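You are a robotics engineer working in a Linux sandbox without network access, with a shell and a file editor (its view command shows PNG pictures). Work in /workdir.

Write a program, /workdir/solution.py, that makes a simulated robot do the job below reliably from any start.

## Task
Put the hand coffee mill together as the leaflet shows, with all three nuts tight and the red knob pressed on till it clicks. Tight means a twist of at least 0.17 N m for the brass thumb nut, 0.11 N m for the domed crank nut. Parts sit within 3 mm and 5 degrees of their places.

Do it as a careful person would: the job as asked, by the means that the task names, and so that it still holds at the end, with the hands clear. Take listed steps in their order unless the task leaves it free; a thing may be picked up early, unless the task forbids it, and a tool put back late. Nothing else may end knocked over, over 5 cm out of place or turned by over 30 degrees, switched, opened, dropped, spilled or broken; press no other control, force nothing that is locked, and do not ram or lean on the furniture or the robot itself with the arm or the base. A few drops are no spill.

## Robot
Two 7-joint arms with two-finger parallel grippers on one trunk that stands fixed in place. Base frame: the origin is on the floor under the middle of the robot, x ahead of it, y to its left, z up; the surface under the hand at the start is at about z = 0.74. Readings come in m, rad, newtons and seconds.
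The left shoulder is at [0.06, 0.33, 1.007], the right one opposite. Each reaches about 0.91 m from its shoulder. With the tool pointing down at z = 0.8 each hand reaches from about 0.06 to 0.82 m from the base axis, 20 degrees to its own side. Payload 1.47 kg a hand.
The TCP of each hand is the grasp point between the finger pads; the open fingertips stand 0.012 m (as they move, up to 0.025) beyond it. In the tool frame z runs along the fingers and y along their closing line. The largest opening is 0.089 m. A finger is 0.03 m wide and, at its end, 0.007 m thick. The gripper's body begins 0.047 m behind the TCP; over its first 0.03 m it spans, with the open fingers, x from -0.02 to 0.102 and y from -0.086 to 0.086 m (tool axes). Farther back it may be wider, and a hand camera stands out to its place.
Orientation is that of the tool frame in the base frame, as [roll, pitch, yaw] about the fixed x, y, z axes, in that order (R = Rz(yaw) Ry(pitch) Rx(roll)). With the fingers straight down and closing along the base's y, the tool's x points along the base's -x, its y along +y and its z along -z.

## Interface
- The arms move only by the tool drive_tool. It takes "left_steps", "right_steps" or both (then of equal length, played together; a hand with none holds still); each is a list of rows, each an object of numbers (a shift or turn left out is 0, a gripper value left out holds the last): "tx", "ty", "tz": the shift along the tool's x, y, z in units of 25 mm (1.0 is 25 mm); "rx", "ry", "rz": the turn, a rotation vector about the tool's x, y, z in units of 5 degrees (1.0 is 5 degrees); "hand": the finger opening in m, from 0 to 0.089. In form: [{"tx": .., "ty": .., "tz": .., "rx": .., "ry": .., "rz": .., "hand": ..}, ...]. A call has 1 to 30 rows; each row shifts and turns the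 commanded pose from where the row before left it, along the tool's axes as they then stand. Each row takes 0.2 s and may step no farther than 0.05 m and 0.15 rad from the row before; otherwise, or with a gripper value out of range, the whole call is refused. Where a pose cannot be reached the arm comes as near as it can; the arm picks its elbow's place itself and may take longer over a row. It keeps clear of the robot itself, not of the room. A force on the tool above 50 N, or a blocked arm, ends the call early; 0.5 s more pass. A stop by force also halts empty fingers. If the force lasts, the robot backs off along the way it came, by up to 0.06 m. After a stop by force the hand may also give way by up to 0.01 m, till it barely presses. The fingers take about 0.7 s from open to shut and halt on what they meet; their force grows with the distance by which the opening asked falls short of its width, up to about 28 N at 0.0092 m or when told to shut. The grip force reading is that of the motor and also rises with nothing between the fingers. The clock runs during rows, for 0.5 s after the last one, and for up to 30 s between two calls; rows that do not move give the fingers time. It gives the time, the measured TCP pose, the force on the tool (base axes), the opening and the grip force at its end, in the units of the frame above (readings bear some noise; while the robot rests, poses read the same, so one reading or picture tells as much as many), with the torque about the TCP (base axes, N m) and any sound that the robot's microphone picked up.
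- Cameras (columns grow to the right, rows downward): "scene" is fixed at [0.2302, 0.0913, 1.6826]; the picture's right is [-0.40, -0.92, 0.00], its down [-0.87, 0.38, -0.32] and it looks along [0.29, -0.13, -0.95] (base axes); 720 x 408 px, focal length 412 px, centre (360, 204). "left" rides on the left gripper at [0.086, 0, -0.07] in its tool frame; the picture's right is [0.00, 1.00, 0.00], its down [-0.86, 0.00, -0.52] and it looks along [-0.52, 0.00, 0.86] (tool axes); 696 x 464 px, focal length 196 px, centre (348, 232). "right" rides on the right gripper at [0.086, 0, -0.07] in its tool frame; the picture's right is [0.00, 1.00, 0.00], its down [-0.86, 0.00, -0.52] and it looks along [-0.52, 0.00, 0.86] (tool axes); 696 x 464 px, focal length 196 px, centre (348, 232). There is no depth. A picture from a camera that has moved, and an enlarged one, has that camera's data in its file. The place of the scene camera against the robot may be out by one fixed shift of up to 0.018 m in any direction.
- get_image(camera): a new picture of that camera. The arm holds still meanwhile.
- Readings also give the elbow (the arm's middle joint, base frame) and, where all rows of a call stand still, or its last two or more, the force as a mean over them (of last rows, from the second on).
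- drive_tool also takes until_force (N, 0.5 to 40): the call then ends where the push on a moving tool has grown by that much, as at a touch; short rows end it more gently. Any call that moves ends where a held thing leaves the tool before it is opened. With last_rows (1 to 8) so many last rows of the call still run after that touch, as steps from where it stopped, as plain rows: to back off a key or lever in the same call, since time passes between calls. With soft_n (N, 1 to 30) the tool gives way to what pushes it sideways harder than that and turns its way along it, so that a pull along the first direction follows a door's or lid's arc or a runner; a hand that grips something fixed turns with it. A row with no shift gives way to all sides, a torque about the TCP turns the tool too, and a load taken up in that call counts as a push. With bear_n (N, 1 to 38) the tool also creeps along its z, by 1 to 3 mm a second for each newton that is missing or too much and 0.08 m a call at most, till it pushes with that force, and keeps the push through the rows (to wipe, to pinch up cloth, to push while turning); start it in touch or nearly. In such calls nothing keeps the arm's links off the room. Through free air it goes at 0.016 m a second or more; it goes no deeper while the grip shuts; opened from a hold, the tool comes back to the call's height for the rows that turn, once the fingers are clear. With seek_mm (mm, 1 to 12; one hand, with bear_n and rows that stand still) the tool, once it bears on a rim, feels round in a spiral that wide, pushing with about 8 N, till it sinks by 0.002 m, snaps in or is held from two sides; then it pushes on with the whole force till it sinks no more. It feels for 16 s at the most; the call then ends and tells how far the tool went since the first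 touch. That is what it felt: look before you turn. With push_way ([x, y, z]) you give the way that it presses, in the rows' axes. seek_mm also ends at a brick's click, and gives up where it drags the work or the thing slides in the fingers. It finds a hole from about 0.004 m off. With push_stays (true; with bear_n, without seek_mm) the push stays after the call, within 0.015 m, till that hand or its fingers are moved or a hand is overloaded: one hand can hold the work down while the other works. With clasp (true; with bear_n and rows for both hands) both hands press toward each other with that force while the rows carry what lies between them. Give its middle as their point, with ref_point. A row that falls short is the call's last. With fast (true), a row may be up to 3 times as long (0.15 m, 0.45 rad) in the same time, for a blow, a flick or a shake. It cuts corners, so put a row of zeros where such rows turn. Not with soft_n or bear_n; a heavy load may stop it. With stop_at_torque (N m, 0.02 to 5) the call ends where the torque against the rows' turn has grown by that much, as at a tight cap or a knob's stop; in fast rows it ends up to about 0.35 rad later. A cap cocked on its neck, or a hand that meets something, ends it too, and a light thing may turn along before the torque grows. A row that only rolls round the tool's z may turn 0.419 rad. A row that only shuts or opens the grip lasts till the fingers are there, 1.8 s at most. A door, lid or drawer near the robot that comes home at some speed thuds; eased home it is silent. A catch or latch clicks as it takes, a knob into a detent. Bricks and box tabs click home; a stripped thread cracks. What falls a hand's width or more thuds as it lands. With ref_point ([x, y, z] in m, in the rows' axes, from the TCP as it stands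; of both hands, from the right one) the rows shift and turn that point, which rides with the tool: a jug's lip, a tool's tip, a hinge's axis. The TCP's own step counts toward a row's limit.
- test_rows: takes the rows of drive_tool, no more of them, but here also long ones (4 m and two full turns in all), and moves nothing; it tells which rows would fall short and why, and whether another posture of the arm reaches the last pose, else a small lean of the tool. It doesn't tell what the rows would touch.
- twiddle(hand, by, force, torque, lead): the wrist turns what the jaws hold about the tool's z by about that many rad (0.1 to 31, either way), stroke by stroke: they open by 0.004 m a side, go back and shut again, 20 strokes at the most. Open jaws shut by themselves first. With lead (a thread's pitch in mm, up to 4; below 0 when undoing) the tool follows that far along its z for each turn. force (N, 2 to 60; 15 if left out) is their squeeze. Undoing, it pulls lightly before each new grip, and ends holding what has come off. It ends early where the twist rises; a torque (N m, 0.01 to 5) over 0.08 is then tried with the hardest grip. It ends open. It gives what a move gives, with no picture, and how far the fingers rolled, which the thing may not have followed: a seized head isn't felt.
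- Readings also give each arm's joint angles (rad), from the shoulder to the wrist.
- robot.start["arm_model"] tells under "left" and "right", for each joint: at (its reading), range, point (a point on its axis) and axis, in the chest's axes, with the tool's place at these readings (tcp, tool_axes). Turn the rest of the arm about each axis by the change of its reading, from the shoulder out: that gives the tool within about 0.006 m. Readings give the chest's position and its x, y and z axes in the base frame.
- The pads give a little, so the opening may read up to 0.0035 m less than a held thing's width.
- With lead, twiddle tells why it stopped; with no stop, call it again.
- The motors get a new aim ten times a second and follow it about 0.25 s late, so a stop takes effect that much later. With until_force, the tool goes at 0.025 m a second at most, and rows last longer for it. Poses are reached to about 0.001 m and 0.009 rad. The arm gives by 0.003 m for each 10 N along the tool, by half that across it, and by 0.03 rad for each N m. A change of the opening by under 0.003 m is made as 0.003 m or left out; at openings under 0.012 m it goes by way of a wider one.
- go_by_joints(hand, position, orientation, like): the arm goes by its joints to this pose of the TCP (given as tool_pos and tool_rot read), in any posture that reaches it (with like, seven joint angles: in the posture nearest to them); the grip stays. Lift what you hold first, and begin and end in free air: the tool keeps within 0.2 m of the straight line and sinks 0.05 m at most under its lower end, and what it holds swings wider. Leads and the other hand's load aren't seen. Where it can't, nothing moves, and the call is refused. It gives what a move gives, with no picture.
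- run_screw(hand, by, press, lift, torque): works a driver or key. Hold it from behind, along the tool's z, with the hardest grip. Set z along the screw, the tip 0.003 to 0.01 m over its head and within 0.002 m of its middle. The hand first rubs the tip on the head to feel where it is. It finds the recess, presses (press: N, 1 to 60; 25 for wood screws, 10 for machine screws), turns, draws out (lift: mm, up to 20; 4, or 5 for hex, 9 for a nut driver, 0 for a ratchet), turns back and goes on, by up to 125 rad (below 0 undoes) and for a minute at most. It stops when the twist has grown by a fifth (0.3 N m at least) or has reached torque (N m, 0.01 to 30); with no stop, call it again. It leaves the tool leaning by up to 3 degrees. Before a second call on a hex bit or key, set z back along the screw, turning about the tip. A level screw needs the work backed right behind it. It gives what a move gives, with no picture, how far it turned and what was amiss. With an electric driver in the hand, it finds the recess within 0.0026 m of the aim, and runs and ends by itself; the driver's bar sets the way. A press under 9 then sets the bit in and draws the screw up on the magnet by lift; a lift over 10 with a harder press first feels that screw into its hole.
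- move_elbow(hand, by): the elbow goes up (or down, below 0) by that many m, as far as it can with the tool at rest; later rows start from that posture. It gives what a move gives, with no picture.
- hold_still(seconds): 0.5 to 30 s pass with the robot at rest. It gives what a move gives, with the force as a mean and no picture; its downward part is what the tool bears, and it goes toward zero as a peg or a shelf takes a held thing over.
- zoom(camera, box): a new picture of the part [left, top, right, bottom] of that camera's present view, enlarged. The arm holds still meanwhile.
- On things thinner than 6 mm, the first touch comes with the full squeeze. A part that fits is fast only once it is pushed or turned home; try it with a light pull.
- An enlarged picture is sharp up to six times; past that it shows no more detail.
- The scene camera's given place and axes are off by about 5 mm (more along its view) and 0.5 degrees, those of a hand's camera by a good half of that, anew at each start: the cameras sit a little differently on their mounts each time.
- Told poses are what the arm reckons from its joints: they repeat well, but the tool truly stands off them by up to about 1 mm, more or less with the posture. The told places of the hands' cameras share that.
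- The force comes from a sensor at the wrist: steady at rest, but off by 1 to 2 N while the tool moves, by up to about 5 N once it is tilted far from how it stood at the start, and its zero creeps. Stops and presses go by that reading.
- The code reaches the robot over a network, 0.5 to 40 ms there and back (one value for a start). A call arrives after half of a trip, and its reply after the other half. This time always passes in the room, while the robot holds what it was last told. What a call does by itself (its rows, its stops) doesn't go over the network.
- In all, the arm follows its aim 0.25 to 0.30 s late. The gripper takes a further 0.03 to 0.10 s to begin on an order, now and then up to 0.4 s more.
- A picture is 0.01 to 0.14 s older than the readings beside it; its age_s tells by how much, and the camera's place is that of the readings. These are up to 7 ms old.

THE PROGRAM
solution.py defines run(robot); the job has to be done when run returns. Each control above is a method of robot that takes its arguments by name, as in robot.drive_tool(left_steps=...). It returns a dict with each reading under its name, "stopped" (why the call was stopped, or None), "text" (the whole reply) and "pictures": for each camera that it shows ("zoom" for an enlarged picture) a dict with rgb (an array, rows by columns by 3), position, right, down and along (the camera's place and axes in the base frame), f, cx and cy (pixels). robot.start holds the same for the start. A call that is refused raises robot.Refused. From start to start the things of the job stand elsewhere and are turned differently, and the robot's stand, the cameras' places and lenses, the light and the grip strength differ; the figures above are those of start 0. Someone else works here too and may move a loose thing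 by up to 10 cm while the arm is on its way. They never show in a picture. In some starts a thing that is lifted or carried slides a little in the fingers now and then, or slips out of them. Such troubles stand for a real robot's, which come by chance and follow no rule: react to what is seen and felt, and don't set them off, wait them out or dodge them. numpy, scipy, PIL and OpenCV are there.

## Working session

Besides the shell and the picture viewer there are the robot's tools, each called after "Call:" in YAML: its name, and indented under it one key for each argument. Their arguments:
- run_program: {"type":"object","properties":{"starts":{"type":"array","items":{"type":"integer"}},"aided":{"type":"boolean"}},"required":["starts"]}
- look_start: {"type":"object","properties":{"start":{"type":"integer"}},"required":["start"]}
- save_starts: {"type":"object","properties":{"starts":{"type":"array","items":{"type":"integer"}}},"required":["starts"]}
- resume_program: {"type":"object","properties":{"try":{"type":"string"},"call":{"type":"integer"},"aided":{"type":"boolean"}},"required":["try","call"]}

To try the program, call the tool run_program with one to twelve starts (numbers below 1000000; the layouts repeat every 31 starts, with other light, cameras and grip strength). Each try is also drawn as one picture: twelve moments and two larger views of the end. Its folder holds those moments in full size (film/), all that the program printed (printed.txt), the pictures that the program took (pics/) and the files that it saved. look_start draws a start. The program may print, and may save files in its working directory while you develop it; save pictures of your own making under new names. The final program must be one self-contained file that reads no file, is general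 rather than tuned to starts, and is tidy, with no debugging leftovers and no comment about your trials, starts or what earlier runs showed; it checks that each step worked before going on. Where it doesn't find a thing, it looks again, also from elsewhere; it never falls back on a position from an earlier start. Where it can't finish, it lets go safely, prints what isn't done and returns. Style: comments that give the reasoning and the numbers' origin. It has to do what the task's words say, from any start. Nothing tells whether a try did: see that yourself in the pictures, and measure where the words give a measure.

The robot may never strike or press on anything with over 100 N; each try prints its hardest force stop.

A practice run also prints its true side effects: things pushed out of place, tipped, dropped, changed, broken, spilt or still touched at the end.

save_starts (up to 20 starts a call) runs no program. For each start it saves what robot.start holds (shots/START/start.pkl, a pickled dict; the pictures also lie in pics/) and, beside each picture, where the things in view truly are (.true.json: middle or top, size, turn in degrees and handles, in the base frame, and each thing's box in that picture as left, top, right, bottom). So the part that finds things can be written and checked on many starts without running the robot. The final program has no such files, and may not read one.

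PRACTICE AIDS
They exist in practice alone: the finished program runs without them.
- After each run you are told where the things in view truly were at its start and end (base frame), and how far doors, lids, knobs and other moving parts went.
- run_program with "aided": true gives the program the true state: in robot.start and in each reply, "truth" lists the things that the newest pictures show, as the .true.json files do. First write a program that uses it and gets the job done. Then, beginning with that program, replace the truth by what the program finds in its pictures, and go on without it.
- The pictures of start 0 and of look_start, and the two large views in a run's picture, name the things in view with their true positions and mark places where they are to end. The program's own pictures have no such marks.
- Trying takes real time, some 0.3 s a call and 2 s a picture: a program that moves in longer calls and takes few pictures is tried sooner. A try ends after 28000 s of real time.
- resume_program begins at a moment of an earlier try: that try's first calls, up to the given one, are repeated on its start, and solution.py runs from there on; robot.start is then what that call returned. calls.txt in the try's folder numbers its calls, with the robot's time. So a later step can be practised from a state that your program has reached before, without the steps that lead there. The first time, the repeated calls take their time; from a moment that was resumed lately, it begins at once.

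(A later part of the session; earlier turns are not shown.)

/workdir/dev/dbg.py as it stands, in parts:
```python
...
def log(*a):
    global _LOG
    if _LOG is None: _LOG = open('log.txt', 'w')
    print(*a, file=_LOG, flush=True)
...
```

Call:
run_program:
  starts: [31,32,36,38,40]
  aided: true

```text
start 31: the program ran to its end; ended at 1147 s after 645 calls; force stops 0; side effects: none; picture: runs/039_start31/film.png
truly, at the start (base frame, m): grounds drawer middle [0.565, 0.121, 0.759], turned -101.0 degrees; ring burr middle [0.43, -0.002, 0.752], turned 39.0 degrees; burr spindle middle [0.743, -0.24, 0.816], turned -90.0 degrees; bean hopper middle [0.632, -0.179, 0.765], turned -48.0 degrees; white bearing bush middle [0.414, -0.152, 0.751], turned -171.0 degrees; wooden hopper cover middle [0.706, 0.135, 0.745], turned -4.0 degrees; brass spacer collar middle [0.464, 0.17, 0.745], turned 39.0 degrees; crank arm middle [0.342, 0.129, 0.753], turned -159.0 degrees; brass thumb nut middle [0.544, 0.04, 0.749], turned -114.0 degrees; brass thumb nut middle [0.491, -0.143, 0.749], turned -144.0 degrees; domed crank nut middle [0.493, 0.041, 0.751], turned -115.0 degrees; red crank knob middle [0.659, -0.298, 0.754], turned 169.0 degrees; black handwheel middle [0.498, 0.248, 0.746], turned -90.0 degrees; black handwheel middle [0.574, 0.248, 0.746], turned -90.0 degrees; drip tower stand middle [0.533, -0.395, 0.854], turned -90.0 degrees; blue index cap middle [0.462, 0.428, 0.747], turned -90.0 degrees
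truly, at the end (base frame, m): grounds drawer middle [0.636, -0.035, 0.771], turned -91.0 degrees; ring burr middle [0.667, -0.036, 0.825], turned -109.0 degrees; burr spindle middle [0.667, -0.036, 0.86], turned -96.0 degrees; bean hopper middle [0.667, -0.036, 0.85], turned -90.0 degrees; white bearing bush middle [0.667, -0.036, 0.877], turned 169.0 degrees; wooden hopper cover middle [0.667, -0.036, 0.88], turned 11.0 degrees; brass spacer collar middle [0.667, -0.036, 0.894], turned 30.0 degrees; crank arm middle [0.667, -0.075, 0.912], turned -89.0 degrees; brass thumb nut middle [0.715, -0.085, 0.841], turned -50.0 degrees; brass thumb nut middle [0.619, 0.014, 0.84], turned 80.0 degrees; domed crank nut middle [0.667, -0.036, 0.922], turned -102.0 degrees; red crank knob middle [0.659, -0.298, 0.754], turned 169.0 degrees; blue index cap middle [0.462, 0.428, 0.747], turned -90.0 degrees; white stone filter middle [0.403, -0.532, 0.757], turned -90.0 degrees; red index cap middle [0.462, 0.488, 0.747], turned -90.0 degrees; coffee carafe middle [0.488, -0.532, 0.776], turned -90.0 degrees
put the hopper on: the hopper does not go in
put the hopper on: the fingers did not close on the hopper
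put the bush on: the bush is not where it was
press the knob on: the knob is not where it was
press the knob on: the knob is not where it was
press the knob on: the knob is not where it was
press the knob on: the knob is not where it was
press the knob on: the knob is not where it was
not done: press the knob on; turn the crank to its place

start 32: the program ran to its end; ended at 595 s after 413 calls; force stops 0; side effects: none; picture: runs/039_start32/film.png
truly, at the start (base frame, m): grounds drawer middle [0.635, 0.197, 0.759], turned -52.0 degrees; ring burr middle [0.558, -0.021, 0.752], turned -24.0 degrees; burr spindle middle [0.794, -0.19, 0.816], turned -91.0 degrees; bean hopper middle [0.688, -0.12, 0.765], turned -45.0 degrees; white bearing bush middle [0.734, -0.252, 0.751], turned 88.0 degrees; wooden hopper cover middle [0.75, 0.156, 0.745], turned 2.0 degrees; brass spacer collar middle [0.518, 0.198, 0.745], turned -58.0 degrees; crank arm middle [0.516, -0.114, 0.753], turned 172.0 degrees; brass thumb nut middle [0.557, 0.095, 0.749], turned 163.0 degrees; brass thumb nut middle [0.444, 0.104, 0.749], turned 95.0 degrees; domed crank nut middle [0.428, -0.14, 0.751], turned 12.0 degrees; red crank knob middle [0.545, -0.232, 0.754], turned 80.0 degrees; black handwheel middle [0.548, 0.298, 0.746], turned -90.0 degrees; black handwheel middle [0.624, 0.298, 0.746], turned -90.0 degrees; coffee mill box middle [0.71, 0.015, 0.791], turned -90.0 degrees; drip tower stand middle [0.583, -0.345, 0.854], turned -90.0 degrees
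truly, at the end (base frame, m): grounds drawer middle [0.686, 0.016, 0.771], turned -89.0 degrees; ring burr middle [0.717, 0.015, 0.825], turned 14.0 degrees; burr spindle middle [0.717, 0.015, 0.86], turned -69.0 degrees; bean hopper middle [0.718, 0.015, 0.85], turned -90.0 degrees; white bearing bush middle [0.734, -0.252, 0.751], turned 88.0 degrees; wooden hopper cover middle [0.75, 0.156, 0.745], turned 2.0 degrees; brass spacer collar middle [0.518, 0.198, 0.745], turned -58.0 degrees; crank arm middle [0.516, -0.114, 0.753], turned 172.0 degrees; brass thumb nut middle [0.668, 0.064, 0.84], turned 79.0 degrees; brass thumb nut middle [0.671, -0.199, 0.751], turned 59.0 degrees; domed crank nut middle [0.428, -0.14, 0.751], turned 12.0 degrees; red crank knob middle [0.545, -0.232, 0.754], turned 80.0 degrees; white stone filter middle [0.453, -0.482, 0.757], turned -90.0 degrees; steel knurled nut middle [0.453, -0.548, 0.749], turned -90.0 degrees; coffee carafe middle [0.538, -0.482, 0.776], turned -90.0 degrees; blue index cap middle [0.512, 0.478, 0.747], turned -90.0 degrees
tighten the second thumb nut: the thumb nut slipped out of the fingers
tighten the second thumb nut: the thumb nut is not to be seen
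tighten the second thumb nut: the thumb nut is not to be seen
tighten the second thumb nut: the thumb nut is not to be seen
tighten the second thumb nut: the thumb nut is not to be seen
not done: tighten the second thumb nut; put the bush on; put the cover on; put the collar on; put the crank on; tighten the domed nut; press the knob on; turn the crank to its place

start 36: the program ran to its end; ended at 412 s after 241 calls; force stops 0; side effects: none; picture: runs/039_start36/film.png
truly, at the start (base frame, m): grounds drawer middle [0.586, 0.12, 0.759], turned -90.0 degrees; ring burr middle [0.855, -0.297, 0.752], turned 124.0 degrees; burr spindle middle [0.672, -0.284, 0.816], turned -92.0 degrees; bean hopper middle [0.618, -0.173, 0.765], turned -63.0 degrees; white bearing bush middle [0.487, -0.06, 0.751], turned 142.0 degrees; wooden hopper cover middle [0.717, 0.11, 0.745], turned 27.0 degrees; brass spacer collar middle [0.475, -0.267, 0.745], turned 68.0 degrees; crank arm middle [0.618, 0.19, 0.753], turned 5.0 degrees; brass thumb nut middle [0.412, 0.025, 0.749], turned -64.0 degrees; brass thumb nut middle [0.461, 0.127, 0.749], turned 73.0 degrees; domed crank nut middle [0.378, -0.275, 0.751], turned -40.0 degrees; red crank knob middle [0.496, 0.046, 0.754], turned 156.0 degrees; black handwheel middle [0.498, 0.248, 0.746], turned -90.0 degrees; black handwheel middle [0.574, 0.248, 0.746], turned -90.0 degrees; drip tower stand middle [0.533, -0.395, 0.854], turned -90.0 degrees; black handwheel middle [0.65, 0.248, 0.746], turned -90.0 degrees
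truly, at the end (base frame, m): grounds drawer middle [0.637, -0.035, 0.771], turned -90.0 degrees; ring burr middle [0.669, -0.035, 0.825], turned 41.0 degrees; burr spindle middle [0.668, -0.034, 0.86], turned -69.0 degrees; bean hopper middle [0.619, -0.173, 0.765], turned -63.0 degrees; white bearing bush middle [0.396, -0.054, 0.751], turned -38.0 degrees; wooden hopper cover middle [0.717, 0.11, 0.745], turned 27.0 degrees; brass spacer collar middle [0.475, -0.267, 0.745], turned 68.0 degrees; crank arm middle [0.618, 0.19, 0.753], turned 5.0 degrees; brass thumb nut middle [0.412, 0.025, 0.749], turned -64.0 degrees; brass thumb nut middle [0.461, 0.127, 0.749], turned 73.0 degrees; domed crank nut middle [0.378, -0.275, 0.751], turned -40.0 degrees; red crank knob middle [0.496, 0.046, 0.754], turned 156.0 degrees; blue index cap middle [0.462, 0.428, 0.747], turned -90.0 degrees; white stone filter middle [0.403, -0.532, 0.757], turned -90.0 degrees; red index cap middle [0.462, 0.488, 0.747], turned -90.0 degrees; coffee carafe middle [0.488, -0.532, 0.776], turned -90.0 degrees
put the ring burr in: the right arm has no free way to [634. -81. 883.]
put the hopper on: the fingers did not close on the hopper
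put the hopper on: the fingers did not close on the hopper
put the hopper on: the fingers did not close on the hopper
put the hopper on: the fingers did not close on the hopper
put the hopper on: the fingers did not close on the hopper
not done: put the hopper on; tighten the first thumb nut; tighten the second thumb nut; put the bush on; put the cover on; put the collar on; put the crank on; tighten the domed nut; press the knob on; turn the crank to its place

start 38: the program ran to its end; ended at 341 s after 202 calls; force stops 0; side effects: none; picture: runs/039_start38/film.png
truly, at the start (base frame, m): grounds drawer middle [0.625, 0.053, 0.759], turned -101.0 degrees; ring burr middle [0.55, -0.261, 0.752], turned -106.0 degrees; burr spindle middle [0.793, -0.34, 0.816], turned -90.0 degrees; bean hopper middle [0.654, -0.288, 0.765], turned -35.0 degrees; white bearing bush middle [0.899, -0.394, 0.751], turned 7.0 degrees; wooden hopper cover middle [0.758, 0.024, 0.745], turned -61.0 degrees; brass spacer collar middle [0.504, -0.172, 0.745], turned 24.0 degrees; crank arm middle [0.563, -0.082, 0.753], turned -41.0 degrees; brass thumb nut middle [0.477, -0.263, 0.749], turned 5.0 degrees; brass thumb nut middle [0.527, 0.057, 0.749], turned -14.0 degrees; domed crank nut middle [0.427, -0.165, 0.751], turned 24.0 degrees; red crank knob middle [0.478, -0.373, 0.754], turned 116.0 degrees; black handwheel middle [0.548, 0.148, 0.746], turned -90.0 degrees; black handwheel middle [0.624, 0.148, 0.746], turned -90.0 degrees; drip tower stand middle [0.583, -0.495, 0.854], turned -90.0 degrees; blue index cap middle [0.512, 0.328, 0.747], turned -90.0 degrees
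truly, at the end (base frame, m): grounds drawer middle [0.687, -0.135, 0.771], turned -90.0 degrees; ring burr middle [0.718, -0.135, 0.825], turned 0.0 degrees; burr spindle middle [0.718, -0.135, 0.86], turned -75.0 degrees; bean hopper middle [0.656, -0.289, 0.765], turned -35.0 degrees; white bearing bush middle [0.899, -0.394, 0.751], turned 7.0 degrees; wooden hopper cover middle [0.758, 0.024, 0.745], turned -61.0 degrees; brass spacer collar middle [0.504, -0.172, 0.745], turned 24.0 degrees; crank arm middle [0.412, -0.022, 0.753], turned 102.0 degrees; brass thumb nut middle [0.477, -0.263, 0.749], turned 5.0 degrees; brass thumb nut middle [0.527, 0.057, 0.749], turned -14.0 degrees; domed crank nut middle [0.427, -0.165, 0.751], turned 24.0 degrees; red crank knob middle [0.478, -0.373, 0.754], turned 116.0 degrees; red index cap middle [0.512, 0.388, 0.747], turned -90.0 degrees; green index cap middle [0.512, 0.448, 0.747], turned -90.0 degrees; blue index cap middle [0.512, 0.328, 0.747], turned -90.0 degrees; white stone filter middle [0.453, -0.632, 0.757], turned -90.0 degrees
lead the drawer into its slot: the crank slipped out of the fingers
put the hopper on: the fingers did not close on the hopper
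put the hopper on: the fingers did not close on the hopper
put the hopper on: the fingers did not close on the hopper
put the hopper on: the fingers did not close on the hopper
put the hopper on: the fingers did not close on the hopper
not done: put the hopper on; tighten the first thumb nut; tighten the second thumb nut; put the bush on; put the cover on; put the collar on; put the crank on; tighten the domed nut; press the knob on; turn the crank to its place

start 40: the program ran to its end; ended at 1213 s after 681 calls; force stops 1, the hardest at 50 N; side effects: none; picture: runs/039_start40/film.png
truly, at the start (base frame, m): grounds drawer middle [0.621, 0.127, 0.759], turned 73.0 degrees; ring burr middle [0.563, -0.247, 0.752], turned -91.0 degrees; burr spindle middle [0.716, -0.279, 0.816], turned -90.0 degrees; bean hopper middle [0.638, -0.17, 0.765], turned -45.0 degrees; white bearing bush middle [0.399, -0.172, 0.751], turned 8.0 degrees; wooden hopper cover middle [0.732, 0.144, 0.745], turned -178.0 degrees; brass spacer collar middle [0.525, 0.159, 0.745], turned -95.0 degrees; crank arm middle [0.419, 0.154, 0.753], turned 144.0 degrees; brass thumb nut middle [0.505, 0.086, 0.749], turned -100.0 degrees; brass thumb nut middle [0.469, -0.106, 0.749], turned -154.0 degrees; domed crank nut middle [0.39, -0.27, 0.751], turned 1.0 degrees; red crank knob middle [0.48, -0.022, 0.754], turned 172.0 degrees; black handwheel middle [0.498, 0.248, 0.746], turned -90.0 degrees; black handwheel middle [0.574, 0.248, 0.746], turned -90.0 degrees; black handwheel middle [0.65, 0.248, 0.746], turned -90.0 degrees; drip tower stand middle [0.533, -0.395, 0.854], turned -90.0 degrees
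truly, at the end (base frame, m): grounds drawer middle [0.635, -0.034, 0.771], turned -90.0 degrees; ring burr middle [0.666, -0.034, 0.825], turned -76.0 degrees; burr spindle middle [0.666, -0.034, 0.86], turned -101.0 degrees; bean hopper middle [0.667, -0.034, 0.85], turned -90.0 degrees; white bearing bush middle [0.667, -0.035, 0.877], turned -34.0 degrees; wooden hopper cover middle [0.667, -0.035, 0.88], turned 173.0 degrees; brass spacer collar middle [0.667, -0.035, 0.894], turned -109.0 degrees; crank arm middle [0.66, -0.073, 0.911], turned -100.0 degrees; brass thumb nut middle [0.715, -0.084, 0.841], turned -151.0 degrees; brass thumb nut middle [0.617, 0.015, 0.84], turned 58.0 degrees; domed crank nut middle [0.667, -0.035, 0.922], turned 113.0 degrees; red crank knob middle [0.779, -0.209, 0.753], turned 1.0 degrees; blue index cap middle [0.462, 0.428, 0.747], turned -90.0 degrees; white stone filter middle [0.403, -0.532, 0.757], turned -90.0 degrees; red index cap middle [0.462, 0.488, 0.747], turned -90.0 degrees; coffee carafe middle [0.488, -0.532, 0.776], turned -90.0 degrees
lead the drawer into its slot: the knob is not where it was
put the crank on: the crank does not go in
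press the knob on: the right arm was stopped on its way: stopped (right hand): the force on the tool passed its limit at 50 N (the readings are from after the stop); the commanded pose is now the measured one
press the knob on: the knob did not click
press the knob on: the knob did not click
press the knob on: the knob did not click
press the knob on: the knob did not click
not done: press the knob on; turn the crank to its place
```

```bash
cd /workdir/runs; cat > ../dev/lg.sh <<'E'
#!/bin/bash
# lg.sh run_start 'from-regex' lines [v] : log excerpt; v keeps the calls
f=/workdir/runs/$1/log.txt
awk -v p="$2" '$0 ~ p {f=1} f' $f | if [ -z "$4" ]; then grep -v "^   #"; else cat; fi | head -n $3 | sed -E 's/ +/ /g; s/\[ /[/g; s/ \]/]/g; s/np.float64//g' | cut -c1-${W:-150}
E
chmod +x ../dev/lg.sh; ../dev/lg.sh 039_start31 '== put the hopper' 42 | grep -v "^insert hopper [1-9]\|^ T"; ../dev/lg.sh 039_start36 '== put the hopper' 9 v; grep -h "^look knob" 039_start*/log.txt | sed -E 's/ +/ /g' | head -14
```

```text
== put the hopper on call 106 clock 187.6 real 318 cpu 54
plan hopper 4.9 ('right', 30, 71)
look hopper [632.97 -177.64 740.] [-0.23 2.43 -0.] 0.3 sup 0.69 colour 0.62
look hopper [633.11 -177.47 740.] [0.14 0.17 -0.] 0.4 sup 0.72 colour 0.56
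gauge hopper [0.03 -0.07 -0.08] [-1.39 -5.37 3.15] sup 0.73
gauge hopper [0.15 0.03 -3.46] [-0.89 2.79 -3.4] sup 0.59
mill [669.31 -34.46 740.] [-0.45 0.25 0.] -0.0 sup 0.54
insert hopper 0 [0. 0. 0.] short 19.1 [0.3 -0.3 1.8]
TROUBLE put the hopper on the hopper does not go in
mill? [668.93 -35.68 740.] 0.1 match 0.55 sup 0.54
== put the hopper on call 157 clock 283.8 real 451 cpu 62
plan hopper 5.0 ('right', 30, 72)
 #158 t288.6 l go_by 0 p[310.6 400.2 1069.9] F[-0.7, 0.2, 0.4] M[-0.03, -0.09, -0.02] w22.4
 #159 t291.9 r go_by 0 p[617.4 -180.8 853.7] F[-0.2, 0.1, -0.3] M[0.02, -0.04, -0.01] w54.5
 #160 t292.9 r drive 1 p[617.5 -181.7 853.8] F[0.0, -0.1, -0.1] M[0.03, -0.01, 0.0] w68.5
look hopper [618.81 -171.69 740.] [-0.97 2.28 -0.] 0.4 sup 0.68 colour 0.77
 #162 t294.1 r drive 1 p[616.3 -179.4 844.6] F[-0.5, 0.1, 0.4] M[-0.03, -0.06, -0.03] w68.5
 #163 t296.8 r drive 11 {'until_force': 6} p[615.9 -179.6 794.8] F[-0.1, 0.2, -0.3] M[0.01, -0.03, 0.0] w68.5
look hopper [618.93 -171.85 740.] [0.13 -0.15 0.] 0.2 sup 0.71 colour 0.78
look knob [ 641.68 -295.49 754. ] [-0.02 -0.14 -0. ] -0.0 sup 0.61 colour 0.38
look knob [ 642.25 -295.27 754. ] [0.57 0.23 0. ] -0.1 sup 0.62 colour 0.01
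look knob [ 641.85 -295.56 754. ] [ 0.84 0.06 -0. ] 64.2 sup 0.49 colour 0.44
look knob [ 642.55 -295.17 754. ] [0.7 0.4 0. ] -174.4 sup 0.55 colour 0.02
look knob [ 641.69 -295.37 754. ] [0.28 0.26 0. ] -1.4 sup 0.56 colour 0.45
look knob [ 642.19 -295.34 754. ] [0.5 0.04 0. ] -170.9 sup 0.65 colour 0.02
look knob [ 641.99 -295.43 754. ] [0.95 0.5 0. ] 2.6 sup 0.47 colour 0.44
look knob [ 642.45 -295.4 754. ] [0.46 0.03 0. ] -0.1 sup 0.60 colour 0.02
look knob [ 641.78 -295.26 754. ] [ 0.33 0.31 -0. ] 22.8 sup 0.51 colour 0.44
look knob [ 642.83 -295.52 754. ] [ 1.05 -0.26 -0. ] 19.5 sup 0.48 colour 0.02
look knob [462.13 -19.31 754. ] [ 0.42 -0.74 0. ] 0.9 sup 0.71 colour 0.93
look knob [462.05 -19.27 754. ] [-0.08 0.04 -0. ] -0.0 sup 0.81 colour 0.12
look knob [461.67 -17.64 754. ] [-0. -0.09 -0. ] -168.2 sup 0.45 colour 0.95
look knob [461.91 -17.72 754. ] [ 0.24 -0.07 0. ] -1.3 sup 0.45 colour 0.20
```

```bash
cd /workdir; ls; ls dev; wc -l dev/p*.py dev/dbg.py dev/truth.py; cat dev/build.sh
```

```text
__pycache__
dev
pics
runs
shots
solution.py
start0
base.py
build.sh
cal.py
cal2.py
cal3.py
cams37.pkl
camtruth.pkl
dbg.py
e1.py
e2.py
e3.py
e4.py
e5.py
fing.pkl
fing.py
fing2.py
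lay.py
lg.sh
m1.py
m2.py
m3.py
meas.py
mont.py
off.py
old
p1_arm.py
p2_vision.py
p3_parts.py
p4_room.py
p5_find.py
p6_hands.py
p7_bench.py
p8_job.py
t1.py
t2.py
t3.py
t4.py
t5.py
t6.py
t7.py
t8.py
truth.py
x0.py
x1.py
x2.py
x3.py
x4.py
  250 dev/p1_arm.py
  324 dev/p2_vision.py
   53 dev/p3_parts.py
  193 dev/p4_room.py
  101 dev/p5_find.py
  239 dev/p6_hands.py
  212 dev/p7_bench.py
  320 dev/p8_job.py
   51 dev/dbg.py
   46 dev/truth.py
 1789 total
#!/bin/bash
# build.sh ['RESUME="..."; LAST=3'] : development build
cd /workdir/dev
(cat p[1-9]_*.py dbg.py truth.py; echo "$1") > ../solution.py && python3 -m py_compile ../solution.py && wc -l ../solution.py
```

```bash
cd /workdir; cat dev/p1_arm.py
```

```text
"""Puts the hand coffee mill together in the order of its leaflet.

Lengths are in mm and angles in rad, in the base frame, unless a comment says otherwise.
The sizes of parts and hand were measured on enlarged, rectified camera pictures.
"""
import cv2
import numpy as np
from scipy.optimize import least_squares, linear_sum_assignment
from scipy.spatial.transform import Rotation

deg = np.radians
BENCH = 740.0                      # height of the bench top
UP = np.array([0.0, 0.0, 1.0])


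class Trouble(Exception):
    """A step did not go as planned; the text says how."""


# ---------------------------------------------------------------- geometry

def spin(vector):
    """The rotation matrix of a rotation vector."""
    return Rotation.from_rotvec(vector).as_matrix()


def spin_of(matrix):
    """The rotation vector of a rotation matrix."""
    return Rotation.from_matrix(matrix).as_rotvec()


def yawed(angle):
    return spin(UP * angle)


def heading(angle):
    return np.array([np.cos(angle), np.sin(angle), 0.0])


def wrap(angle, period=2 * np.pi):
    return (angle + period / 2) % period - period / 2


def unit(v):
    return v / np.maximum(np.linalg.norm(v, axis=-1, keepdims=True), 1e-9)


class Pose:
    """A place and an orientation; a @ b is b carried along with a."""

    def __init__(self, p, R=None):
        self.p = np.array(p, float)
        self.R = np.eye(3) if R is None else np.array(R, float)

    def __matmul__(self, other):
        return Pose(self.p + self.R @ other.p, self.R @ other.R)

    def __add__(self, shift):
        return Pose(self.p + shift, self.R)

    def __sub__(self, shift):
        return Pose(self.p - shift, self.R)

    def inverse(self):
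        return Pose(-self.R.T @ self.p, self.R.T)

    def outward(self, points):
        return np.asarray(points) @ self.R.T + self.p

    def inward(self, points):
        return (points - self.p) @ self.R

    def turned(self, vector, about):
        R = spin(vector)
        return Pose(about + R @ (self.p - about), R @ self.R)

    @property
    def yaw(self):
        return np.arctan2(self.R[1, 0], self.R[0, 0])

    @property
    def tilt(self):
        return np.arccos(np.clip(self.R[2, 2], -1, 1))


def between(a, b, share):
    return Pose(a.p + share * (b.p - a.p), spin(share * spin_of(b.R @ a.R.T)) @ a.R)


def attitude(azimuth, lean):
    """Tool axes with the fingers leaning from straight down toward `azimuth`.

    The camera is on the upper side, so a lean lifts it clear of the work, and the
    closing line stays level, so upright parts are gripped squarely at any lean.
    """
    return yawed(azimuth) @ spin([0, -lean, 0]) @ np.diag([1.0, -1.0, -1.0])


# ---------------------------------------------------------------- the arms

CAMERA_PITCH = deg(31.13)          # the hand camera looks this far back toward the fingers
CAMERA = Pose([86, 0, -70], np.array([[0, 1, 0],
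                                      [-np.cos(CAMERA_PITCH), 0, -np.sin(CAMERA_PITCH)],
                                      [-np.sin(CAMERA_PITCH), 0, np.cos(CAMERA_PITCH)]]).T)
WIDE_OPEN = 88.7


def tip_reach(width):
    """How far the fingertips stand beyond the TCP: they swing on links 54.7 mm long."""
    return 25 - 54.7 + np.sqrt(54.7 ** 2 - (width / 2 - 9.1) ** 2)


class Arm:
    """One arm: its latest readings, its kinematics and its plain moves."""

    def __init__(self, robot, side, start):
        self.robot, self.side = robot, side
        self.sign = 1 if side == "left" else -1
        self.camera = CAMERA       # in the tool frame, until it is calibrated
        self.wood = None           # the tint that the mill's lid has in this camera
        self.load = self.held = None       # the part in the fingers, and its pose in the tool frame
        self.read(start)
        self.aim, self.idle_force = self.tool, self.force
        model, chest = start["arm_model"][side], np.array(start["chest position"])
        self.q0 = np.array(model["at"])
        self.limits = np.array(model["range"])
        self.points = (np.array(model["point"]) + chest) * 1000
        self.axes = unit(np.array(model["axis"]))
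        self.tool0 = Pose((np.array(model["tcp"]) + chest) * 1000, self.tool.R)

    def read(self, reply):
        get = lambda name: np.array(reply[f"{self.side}_{name}"], float)
        self.tool = Pose(get("tool_pos") * 1000, Rotation.from_euler("xyz", get("tool_rot")).as_matrix())
        self.force, self.moment = get("contact_force"), get("moment")
        self.width, self.q = float(get("width")) * 1000, get("joint angles")
        self.stopped, self.text = reply.get("stopped"), reply.get("text", "")

    def forward(self, q):
        """Tool places, tool axes, joint points and joint axes for rows of joint angles."""
        R, t = np.tile(np.eye(3), (len(q), 1, 1)), np.zeros((len(q), 3))
        points, axes = [], []
        for point, axis, angle in zip(self.points, self.axes, (q - self.q0).T):
            points.append(R @ point + t)
            axes.append(R @ axis)
            R = R @ spin(axis * angle[:, None])
            t = points[-1] - R @ point
        return R @ self.tool0.p + t, R @ self.tool0.R, np.stack(points, 1), np.stack(axes, 1)

    def solve(self, poses, q, rounds=40):
        """Joint angles for the poses, by damped least squares from the rows of q.

        The spare freedom keeps the elbow upright (third joint near zero). Also gives how
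        well each posture serves: 0 if it misses its pose or is close to a joint's end or
        to full stretch, else the Jacobian's smallest singular value.
        """
        p, R = np.array([a.p for a in poses]), np.array([a.R for a in poses])
        q = np.array(q, float)
        for i in range(rounds + 1):
            p1, R1, points, axes = self.forward(q)
            error = np.c_[(p - p1) / 1000, 0.3 * spin_of(R @ R1.transpose(0, 2, 1))]
            J = np.concatenate([np.cross(axes, p1[:, None] - points) / 1000, 0.3 * axes], 2)
            JJ = J.transpose(0, 2, 1) @ J
            if i == rounds:
                break
            late = i >= rounds - 6
            inverse = J @ np.linalg.inv(JJ + (1e-5 if late else 3e-4) * np.eye(6))
            bias = np.zeros_like(q)
            bias[:, 2] = 0 if late else -0.3 * q[:, 2]
            step = bias + np.einsum("nij,nj->ni", inverse, error - np.einsum("nij,ni->nj", J, bias))
            step *= np.minimum(1, 0.5 / np.maximum(np.abs(step).max(1, keepdims=True), 1e-9))
            q = np.clip(q + step, self.limits[:, 0], self.limits[:, 1])
        room = np.minimum(q - self.limits[:, 0], self.limits[:, 1] - q).min(1)
        good = (np.linalg.norm(error, axis=1) < 5e-4) & (room > 0.12) & (q[:, 3] > 0.6) & (np.abs(q[:, 2]) < 1)
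        return q, good * np.sqrt(np.linalg.eigvalsh(JJ)[:, 0].clip(0))

    def postures(self, poses):
        """The best joint angles for each pose, tried from several postures of the wrist."""
        wrists = [(0, 0.8, 0), (0, 0.8, 2.3), (0, 0.8, -2.3), (1.2, 0.8, -1.2), (-1.2, 0.8, 1.2), (0, -0.7, 0)]
        seeds = []
        for pose in poses:
            x, y, _ = pose.p - 200 * pose.R[:, 2] - self.points[0]
            seeds += [(-self.sign * np.arctan2(y, x), 0.3, 0, 1.8, *wrist) for wrist in wrists]
        q, merit = self.solve([pose for pose in poses for _ in wrists], seeds)
        rank = np.where(merit > 0, merit - 0.012 * np.abs(q[:, 4]) - 0.003 * np.abs(q[:, 6]), -1)
        best = rank.reshape(len(poses), -1).argmax(1) + len(wrists) * np.arange(len(poses))
        return q[best], merit[best]

    def drive(self, poses, hand=None, **options):
        """Leads the tool through the poses, one row each (units: 25 mm and 5 degrees)."""
        rows = []
        for last, pose in zip([self.aim] + poses, poses):
            step = last.inverse() @ pose
            values = np.r_[step.p / 25, spin_of(step.R) / deg(5)].round(6)
            rows.append(dict(zip(("tx", "ty", "tz", "rx", "ry", "rz"), map(float, values))))
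        if hand is not None:
            rows[0]["hand"] = min(hand, WIDE_OPEN) / 1000
        self.read(self.robot.drive_tool(**{self.side + "_steps": rows}, **options))
        # Rows count from the commanded pose. A stop leaves that on the rows' way, as far as the tool got.
        if {"bear_n", "soft_n"} & set(options) or "is now the measured one" in self.text:
            self.aim = self.tool
        elif self.stopped:
            way = [between(a, b, k) for a, b in zip([self.aim] + poses, poses) for k in np.linspace(0, 1, 21)]
            self.aim = min(way, key=lambda pose: np.linalg.norm(np.r_[pose.p - self.tool.p, 60 * (pose.R - self.tool.R).ravel()]))
        else:
            self.aim = poses[-1]
        # Some calls shift it unseen. The joints follow to 0.5 mm and 6 mrad, and give under a
        # push; any larger gap is taken to be such a shift.
        give = max(np.linalg.norm(self.force - self.idle_force) - 1.2, 0)
        shift, turn = self.tool.p - self.aim.p, spin_of(self.tool.R @ self.aim.R.T)
        shift -= shift.clip(-0.5 - give, 0.5 + give)
        turn -= turn.clip(-0.006 - 0.003 * give, 0.006 + 0.003 * give)
        self.aim = self.aim.turned(turn, self.aim.p) + shift
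        self.check_load()

    def check_load(self):
        if self.load and self.width < 4:
            part, self.load = self.load, None
            part.pose, part.lost = self.tool @ self.held, True
            raise Trouble(f"the {part.kind.name} slipped out of the fingers")

    def move(self, goal, step=35.0, **options):
        """Goes straight to the goal in rows of at most `step`; a stop ends the move."""
        gap = self.aim.inverse() @ goal
        n = int(max(np.linalg.norm(gap.p) / step - 1e-6, np.linalg.norm(spin_of(gap.R)) / 0.13)) + 1
        poses = [between(self.aim, goal, k / n) for k in range(1, n + 1)]
        for i in range(0, n, 30):
            self.drive(poses[i:i + 30], **options)
            if self.stopped:
                break

    def swing(self, goal, q):
        angles = Rotation.from_matrix(goal.R).as_euler("xyz")
        self.read(self.robot.go_by_joints(hand=self.side, position=(goal.p / 1000).tolist(),
                                          orientation=angles.tolist(), like=list(map(float, q))))
        self.aim, self.idle_force = self.tool if self.stopped else goal, self.force
        self.check_load()

    def grip(self, width):
        self.drive([self.aim], hand=width)

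    def picture(self, box):
        return View(self.robot.zoom(camera=self.side, box=box)["pictures"]["zoom"], self)

    def look(self, centre, radius):
        """An enlarged picture that holds a ball of this radius round `centre`."""
        x, y, z = (self.tool @ self.camera).inward(np.asarray(centre, float))
        half = int(np.clip(196 * radius * (x * x + y * y + z * z) / max(z, 20) ** 3, 39, 232))
        u = int(np.clip(348 + 196 * x / z, 1.5 * half, 696 - 1.5 * half))
        v = int(np.clip(232 + 196 * y / z, half, 464 - half))
        return self.picture([max(0, u - 3 * half // 2), v - half, min(696, u + 3 * half // 2), v + half])
```

```bash
cd /workdir; cat dev/p2_vision.py
```

```text
# ---------------------------------------------------------------- pictures

def hand_blocks(width):
    """The hand as boxes (low corner, high corner) in the tool frame, fingers first."""
    h, tip = width / 2, tip_reach(width)
    finger = [((-15.5, h, tip - 18), (15.5, h + 7, tip + 1)),
              ((-15.5, h, tip - 38), (15.5, h + 12, tip - 18)),
              ((-19, h, -48), (19, h + 14, tip - 38))]
    # The outer link runs slantwise from the finger's root to an elbow beside the body.
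    ys, zs = np.linspace(h + 12, 50 + 0.42 * width, 5), np.r_[np.linspace(tip - 38, -37 - 0.3 * width, 5)[:-1], -80]
    finger += [((-14, ys[k] - 10, zs[k + 1]), (14, ys[k + 1], zs[k])) for k in range(4)]
    mirrored = [((a[0], -b[1], a[2]), (b[0], -a[1], b[2])) for a, b in finger]
    body = [((-31, -53, -90), (31, 53, -47)), ((-38, -50, -150), (38, 50, -90)),
            ((-72, -28, -128), (-38, 28, -78))]
    return np.array(finger + mirrored + body, float)


class View:
    """A picture of a hand camera, with the place of the hand as it was taken."""

    def __init__(self, picture, arm):
        self.rgb, self.f = picture["rgb"], picture["f"]
        self.centre = np.array([picture["cx"], picture["cy"]]) - 0.5     # pixel indices
        self.tool, self.width, self.eye, self.wood = arm.tool, arm.width, arm.tool @ arm.camera, arm.wood
        self.screens = []          # solids that hide what lies behind them
        # In the logarithm an edge is as strong in the arm's shadow as in full light.
        self.log = cv2.GaussianBlur(np.log(self.rgb.astype(np.float32) + 12), (0, 0), 0.9)

    def project(self, points, eye=None):
        v = (eye or self.eye).inward(points)
        return self.centre + self.f * v[..., :2] / np.maximum(v[..., 2:], 1)

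    def sample(self, uv, image=None):
        uv = uv.astype(np.float32)
        return cv2.remap(self.log if image is None else image, uv[..., 0], uv[..., 1],
                         cv2.INTER_LINEAR, borderMode=cv2.BORDER_REPLICATE)

    def shows(self, points):
        """Which points lie in the picture and not behind the hand."""
        uv = self.project(points)
        seen = ((uv > 4) & (uv < np.array(self.rgb.shape[1::-1]) - 5)).all(1)
        eye = self.tool.inward(self.eye.p)
        ray = self.tool.inward(points) - eye + 1e-6
        for low, high in hand_blocks(self.width + 1)[:-2]:
            a, b = (low - [1, 0, 0] - eye) / ray, (high + [1, 0, 1] - eye) / ray
            enter, leave = np.minimum(a, b).max(1), np.maximum(a, b).min(1)
            seen &= (enter > leave) | (enter > 1) | (leave < 0)
        for solid in self.screens:
            sight = self.eye.p + unit(points - self.eye.p)[:, None] * np.arange(60, 170, 3)[:, None]
            seen &= solid.distance(sight).min(1) > 1
        return seen

    def normals(self, points, tangents, eye=None):
        """Pixels of edge points, and the unit normals of the edges there."""
        uv = self.project(points, eye)
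        along = unit(self.project(points + 0.05 * tangents, eye) - uv)
        return uv, np.c_[-along[:, 1], along[:, 0]]

    def nearest_edges(self, uv, normals, reach, rising=False):
        """Offset (pixels) and strength of the best edge within `reach` along each normal."""
        steps = np.arange(-int(2 * reach) - 2, int(2 * reach) + 3) / 2
        cut = self.sample(uv[:, None] + steps[None, :, None] * normals[:, None])
        slope = cut[:, 2:] - cut[:, :-2]
        slope = slope.mean(2).clip(0) if rising else np.sqrt((slope ** 2).mean(2))
        peak = (slope[:, 1:-1] >= slope[:, :-2]) & (slope[:, 1:-1] > slope[:, 2:])
        # Near edges are preferred, so that a strong neighbour does not draw the model off.
        k = (np.sqrt(slope[:, 1:-1]) * peak * np.exp(-0.7 * (steps[2:-2] / reach) ** 2)).argmax(1)
        i = np.arange(len(uv))
        before, at, after = slope[i, k], slope[i, k + 1], slope[i, k + 2]
        shift = (0.25 * (before - after) / np.minimum(before - 2 * at + after, -1e-6)).clip(-0.5, 0.5)
        return steps[k + 2] + shift, at * peak[i, k]

    def tint(self, points):
        """The median colour at the points, as logarithms: red to green, green to blue, brightness."""
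        colours = self.sample(self.project(points)[None])[0]
        return np.median(np.c_[-np.diff(colours), colours.mean(1)], 0)


def edge_field(image, blur, floor):
    """The gradient with its angle doubled, so that it is the same for light-to-dark and dark-to-light.

    Its length tends to 1 for slopes above `floor` (per pixel).
    """
    smooth, mean = cv2.GaussianBlur(image, (0, 0), blur), np.full((1, 3), 1 / 3)
    gx, gy = cv2.Sobel(smooth, -1, 1, 0, scale=1 / 8), cv2.Sobel(smooth, -1, 0, 1, scale=1 / 8)
    a, b = cv2.transform(gx * gx - gy * gy, mean), cv2.transform(2 * gx * gy, mean)
    size = cv2.magnitude(a, b) + floor ** 2
    return a / size, b / size


def robust_step(J, residuals, weights, scale, pull, widths):
    """One Gauss-Newton step with Cauchy weights and a prior that pulls by `pull`."""
    w = weights / (1 + (residuals / scale) ** 2)
    prior = 1 / np.square(widths)
    return np.linalg.solve(J.T @ (J * w[:, None]) + np.diag(prior), J.T @ (w * residuals) + prior * pull)


# ---------------------------------------------------------------- camera calibration

def finger_outline(width):
    """Points, tangents and outward directions on the edges that the hand shows its camera."""
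    h, tip = width / 2, tip_reach(width)
    lines = [((15, h + 2.8, tip), (15, h + 6.2, tip), (0, 0, 1), 6),                # tip
             ((15, h + 7, tip - 1.5), (15, h + 7, tip - 15.5), (0, 1, 0), 12),      # back, thin part
             ((15, h + 11.55, tip - 20), (15, h + 11.55, tip - 32), (0, 1, 0), 12),  # back, thick part
             ((9, h, tip + 1.2), (-9, h, tip + 1.2), (0, -1, 0), 12),               # end of the pad
             ((-15.5, h, tip - 5), (-15.5, h, tip - 30), (0, -1, 0), 14)]           # far side of the pad
    if width < 60:
        lines.append(((15, h + 9, tip - 18), (15, h + 10.8, tip - 18), (0, 0, 1), 6))   # step in the back
    if width < 30:
        lines.append(((29.9, h + 4, -47), (29.9, h + 14, -47), (-1, 0, 0), 16))     # rim of the white body
    rows = [np.c_[np.linspace(a, b, n), np.tile(unit(np.subtract(b, a)), (n, 1)), np.tile(out, (n, 1))]
            for a, b, out, n in lines]
    rows = np.vstack(rows)
    rows = np.vstack([rows, rows * np.tile([1, -1, 1], 3)])
    return rows[:, :3], rows[:, 3:6], rows[:, 6:]


def camera_from_fingers(views):
    """The camera's true pose in the tool frame, and the share of finger edges that agree.

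    The mount is off by several mm, far more than the fits allow. The black fingers stand at
    known places in the tool frame, right where parts are held, so they make the best gauge.
    """
    outlines = [finger_outline(view.width) for view in views]
    mount = lambda x: Pose(CAMERA.p + CAMERA.R @ x[:3], CAMERA.R @ spin(x[3:]))

    # A first guess: the shift that puts dark just inside the outline and light just outside.
    shifts = np.mgrid[-9:9.1:0.6, -9:9.1:0.6, -12:12.1:2].reshape(3, -1).T
    score = np.zeros(len(shifts))
    for view, (points, _, out) in zip(views, outlines):
        grey = cv2.GaussianBlur(view.log.mean(2), (0, 0), 2)
        keep = points[:, 2] > -40
        light, dark = (view.sample(view.project(side[None] - (shifts @ CAMERA.R.T)[:, None], CAMERA), grey)
                       for side in ((points + 0.8 * out)[keep], (points - 0.8 * out)[keep]))
        score += (light - dark).clip(-0.3, 0.3).sum(1)
    x = np.r_[shifts[score.argmax()], 0, 0, 0]

    nudges = np.diag([0.01] * 3 + [1e-4] * 3)
    for reach in (10, 10, 7, 5, 4, 3, 3, 2, 2):
        J, offsets, weights = [], [], []
        for view, (points, tangents, out) in zip(views, outlines):
            uv, n = view.normals(points, tangents, mount(x))
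            n *= np.sign(((view.project(points + 0.1 * out, mount(x)) - uv) * n).sum(1))[:, None]
            offset, strength = view.nearest_edges(uv, n, reach, rising=True)
            J.append(np.array([((view.project(points, mount(x + d)) - uv) * n).sum(1) / d.sum() for d in nudges]).T)
            offsets.append(offset)
            weights.append(strength > 0.04)
        offsets, weights = np.concatenate(offsets), np.concatenate(weights)
        x += robust_step(np.vstack(J), offsets, weights, reach / 3, -x, [4, 4, 8, 0.01, 0.01, 0.01])
    return mount(x), np.mean(weights & (np.abs(offsets) < 0.8))


def camera_from_parallax(camera, tools, sights):
    """Refines a camera by where it saw the middle of the mill's lid from several tool poses.

    The fingers leave open a slide along the line of sight and a tilt about their tips.
    Gives the camera and the largest disagreement that remains.
    """
    tips = np.array([0, 0, 15.0])
    mount = lambda x: camera.turned(camera.R @ [x[0], x[1], 0], tips) + x[2] * unit(camera.p - tips)

    def errors(x):
        places = np.array([(tool @ mount(x)).outward(sight) for tool, sight in zip(tools, sights)])
        return np.r_[(places - places.mean(0))[:, :2].ravel(), (places[:, 2] - BENCH - LID) / 2]

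    best = least_squares(errors, np.zeros(3), loss="soft_l1", f_scale=0.4)
    return mount(best.x), np.abs(best.fun).max()


# ---------------------------------------------------------------- shapes and their fitting

class Turned:
    """A turned piece: a closed profile of (radius, height) about an upright axis at `at`.

    `rims` are the corners whose circles show as edges; `flanks` are the corners from which a
    straight side runs to the next corner and shows as an outline.
    """

    def __init__(self, profile, rims, flanks=(), at=(0, 0, 0)):
        self.profile, self.rims, self.flanks = np.array(profile, float), rims, flanks
        self.at = np.array(at, float)
        self.low = self.profile[:, 1].min()
        cells = np.round((self.profile - [0, self.low]) * 10).astype(np.int32)
        solid = np.zeros(cells.max(0)[::-1] + 4, np.uint8)
        cv2.fillPoly(solid, [cells + [0, 1]], 1)
        self.solid = cv2.erode(solid, np.ones((3, 3), np.uint8)) > 0      # cells of 0.1 mm

    def holds(self, points):
        d = points - self.at
        i = np.round((d[..., 2] - self.low) * 10 + 1).astype(int).clip(0, self.solid.shape[0] - 1)
        j = np.round(np.hypot(d[..., 0], d[..., 1]) * 10).astype(int).clip(0, self.solid.shape[1] - 1)
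        return self.solid[i, j]

    def edges(self, eye):
        eye = eye - self.at
        points, tangents = [np.zeros((0, 3))], [np.zeros((0, 3))]
        for r, z in self.profile[list(self.rims)]:
            a = np.linspace(0, 2 * np.pi, int(np.clip(5 * r, 24, 90)), endpoint=False)
            points.append(np.c_[r * np.cos(a), r * np.sin(a), np.full_like(a, z)])
            tangents.append(np.c_[-np.sin(a), np.cos(a), np.zeros_like(a)])
        for k in self.flanks:
            (r0, z0), (r1, z1) = self.profile[k], self.profile[k + 1]
            # The outline lies where the surface's normal is square to the line of sight.
            cosine = (r0 + (eye[2] - z0) * (r1 - r0) / (z1 - z0)) / max(np.hypot(*eye[:2]), 1e-6)
            if abs(cosine) < 0.9:
                for a in np.arctan2(eye[1], eye[0]) + np.arccos(cosine) * np.array([1, -1]):
                    ends = r0 * heading(a) + z0 * UP, r1 * heading(a) + z1 * UP
                    line = np.linspace(*ends, int(np.clip(abs(z1 - z0), 6, 30)))[1:-1]
                    points.append(line)
                    tangents.append(np.tile(unit(ends[1] - ends[0]), (len(line), 1)))
        return np.vstack(points) + self.at, np.vstack(tangents)


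class Block:
    """A box-shaped piece that hides what lies behind or in it."""

    def __init__(self, low, high):
        self.low, self.high = np.array(low) + 0.15, np.array(high) - 0.15

    def holds(self, points):
        return ((points > self.low) & (points < self.high)).all(-1)

    def edges(self, eye):
        return np.zeros((0, 3)), np.zeros((0, 3))


class Lines:
    """Straight edges, each given by its two ends."""

    def __init__(self, *lines):
        runs = [np.linspace(a, b, int(np.clip(np.linalg.norm(np.subtract(a, b)) / 2, 6, 30)))[1:-1] for a, b in lines]
        self.points = np.vstack(runs)
        self.tangents = np.vstack([np.tile(unit(run[-1] - run[0]), (len(run), 1)) for run in runs])

    def holds(self, points):
        return np.zeros(points.shape[:-1], bool)

    def edges(self, eye):
        return self.points, self.tangents


class Moved:
    """A piece of another shape, at that shape's pose."""

    def __init__(self, piece, pose):
        self.piece, self.pose = piece, pose

    def holds(self, points):
        return self.piece.holds(self.pose.inward(points))

    def edges(self, eye):
        points, tangents = self.piece.edges(self.pose.inward(eye))
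        return self.pose.outward(points), tangents @ self.pose.R.T


def visible_edges(shape, eye):
    """The edge points of a shape (a list of pieces) that an eye sees, all in the shape's frame."""
    points, tangents = map(np.vstack, zip(*(piece.edges(eye) for piece in shape)))
    sight = points[:, None] + unit(eye - points)[:, None] * np.geomspace(0.6, 130, 70)[:, None]
    free = ~np.any([piece.holds(sight).any(1) for piece in shape], 0)
    return points[free], tangents[free]


def edges_in(view, shape, pose):
    points, tangents = visible_edges(shape, pose.inward(view.eye.p))
    points, tangents = pose.outward(points), tangents @ pose.R.T
    seen = view.shows(points)
    return points[seen], tangents[seen]


def slide_search(view, shape, pose, axes, reach):
    """The shift along two axes, up to `reach`, that lays the shape's edges best on the picture's."""
    points, tangents = edges_in(view, shape, pose)
    if len(points) < 12:
        return np.zeros(3)
    pitch = max(0.4, reach / 22)
    scale = view.f / view.eye.inward(points)[:, 2].mean()             # pixels per mm
    blur = max(0.7 * pitch * scale, 0.8)
    field = np.dstack(edge_field(view.log, blur, 0.03 / blur))
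    uv, n = view.normals(points, tangents)
    doubled = np.c_[n[:, 0] ** 2 - n[:, 1] ** 2, 2 * n[:, 0] * n[:, 1]]
    ticks = np.arange(-reach, reach + 1e-6, pitch)
    shifts = np.stack(np.meshgrid(ticks, ticks), -1).reshape(-1, 2) @ axes
    score = (view.sample(view.project(points + shifts[:, None]), field) * doubled).sum(2).mean(1)
    return shifts[(score - 0.03 * np.linalg.norm(shifts, axis=1) / reach).argmax()]


def fit(views, shape, pose, widths, search=0.0, frame=np.eye(3), pivot=(0, 0, 0), first=1.2):
    """The pose that lays the shape's edges on those in the pictures, and the share that agree.

    `widths` tells how far the pose may be off: three shifts along and three turns about the
    columns of `frame`, the turns round the shape's point `pivot`. With `search`, the shifts
    along the first two columns are tried out that far to begin with.
    """
    if search:
        pose = pose + slide_search(views[-1], shape, pose, frame.T[:2], search)
    widths, moved, support = np.maximum(widths, 1e-6), np.zeros(6), 0.0
    for reach in np.r_[first, first, np.geomspace(first, 0.3, 6), 0.3]:
        about = pose.outward(np.array(pivot, float))
        J, offsets, weights = [], [], []
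        for view in views:
            points, tangents = edges_in(view, shape, pose)
            if len(points) < 12:
                continue
            scale = view.f / view.eye.inward(points)[:, 2].mean()
            uv, n = view.normals(points, tangents)
            offset, strength = view.nearest_edges(uv, n, max(reach * scale, 1.5))
            motions = [np.tile(axis, (len(points), 1)) for axis in frame.T]
            motions += [np.cross(axis, points - about) for axis in frame.T]
            J.append(np.array([((view.project(points + 1e-3 * m) - uv) * n).sum(1) for m in motions]).T * 1e3 / scale)
            offsets.append(offset / scale)
            weights.append(np.clip(strength / 0.02 - 0.5, 0, 1))
        if not J:
            return pose, 0.0
        J, offsets, weights = np.vstack(J), np.concatenate(offsets), np.concatenate(weights)
        # Neighbouring points share their errors, so all together count as good to 0.04 mm.
        x = robust_step(J, offsets, weights / (0.04 ** 2 * len(offsets) / 2), reach / 2.5, -moved, widths)
        moved += x
        pose = pose.turned(frame @ x[3:], about) + frame @ x[:3]
        support = np.mean(weights * (np.abs(offsets) < max(0.2, 0.8 / scale)))
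    return pose, support
```

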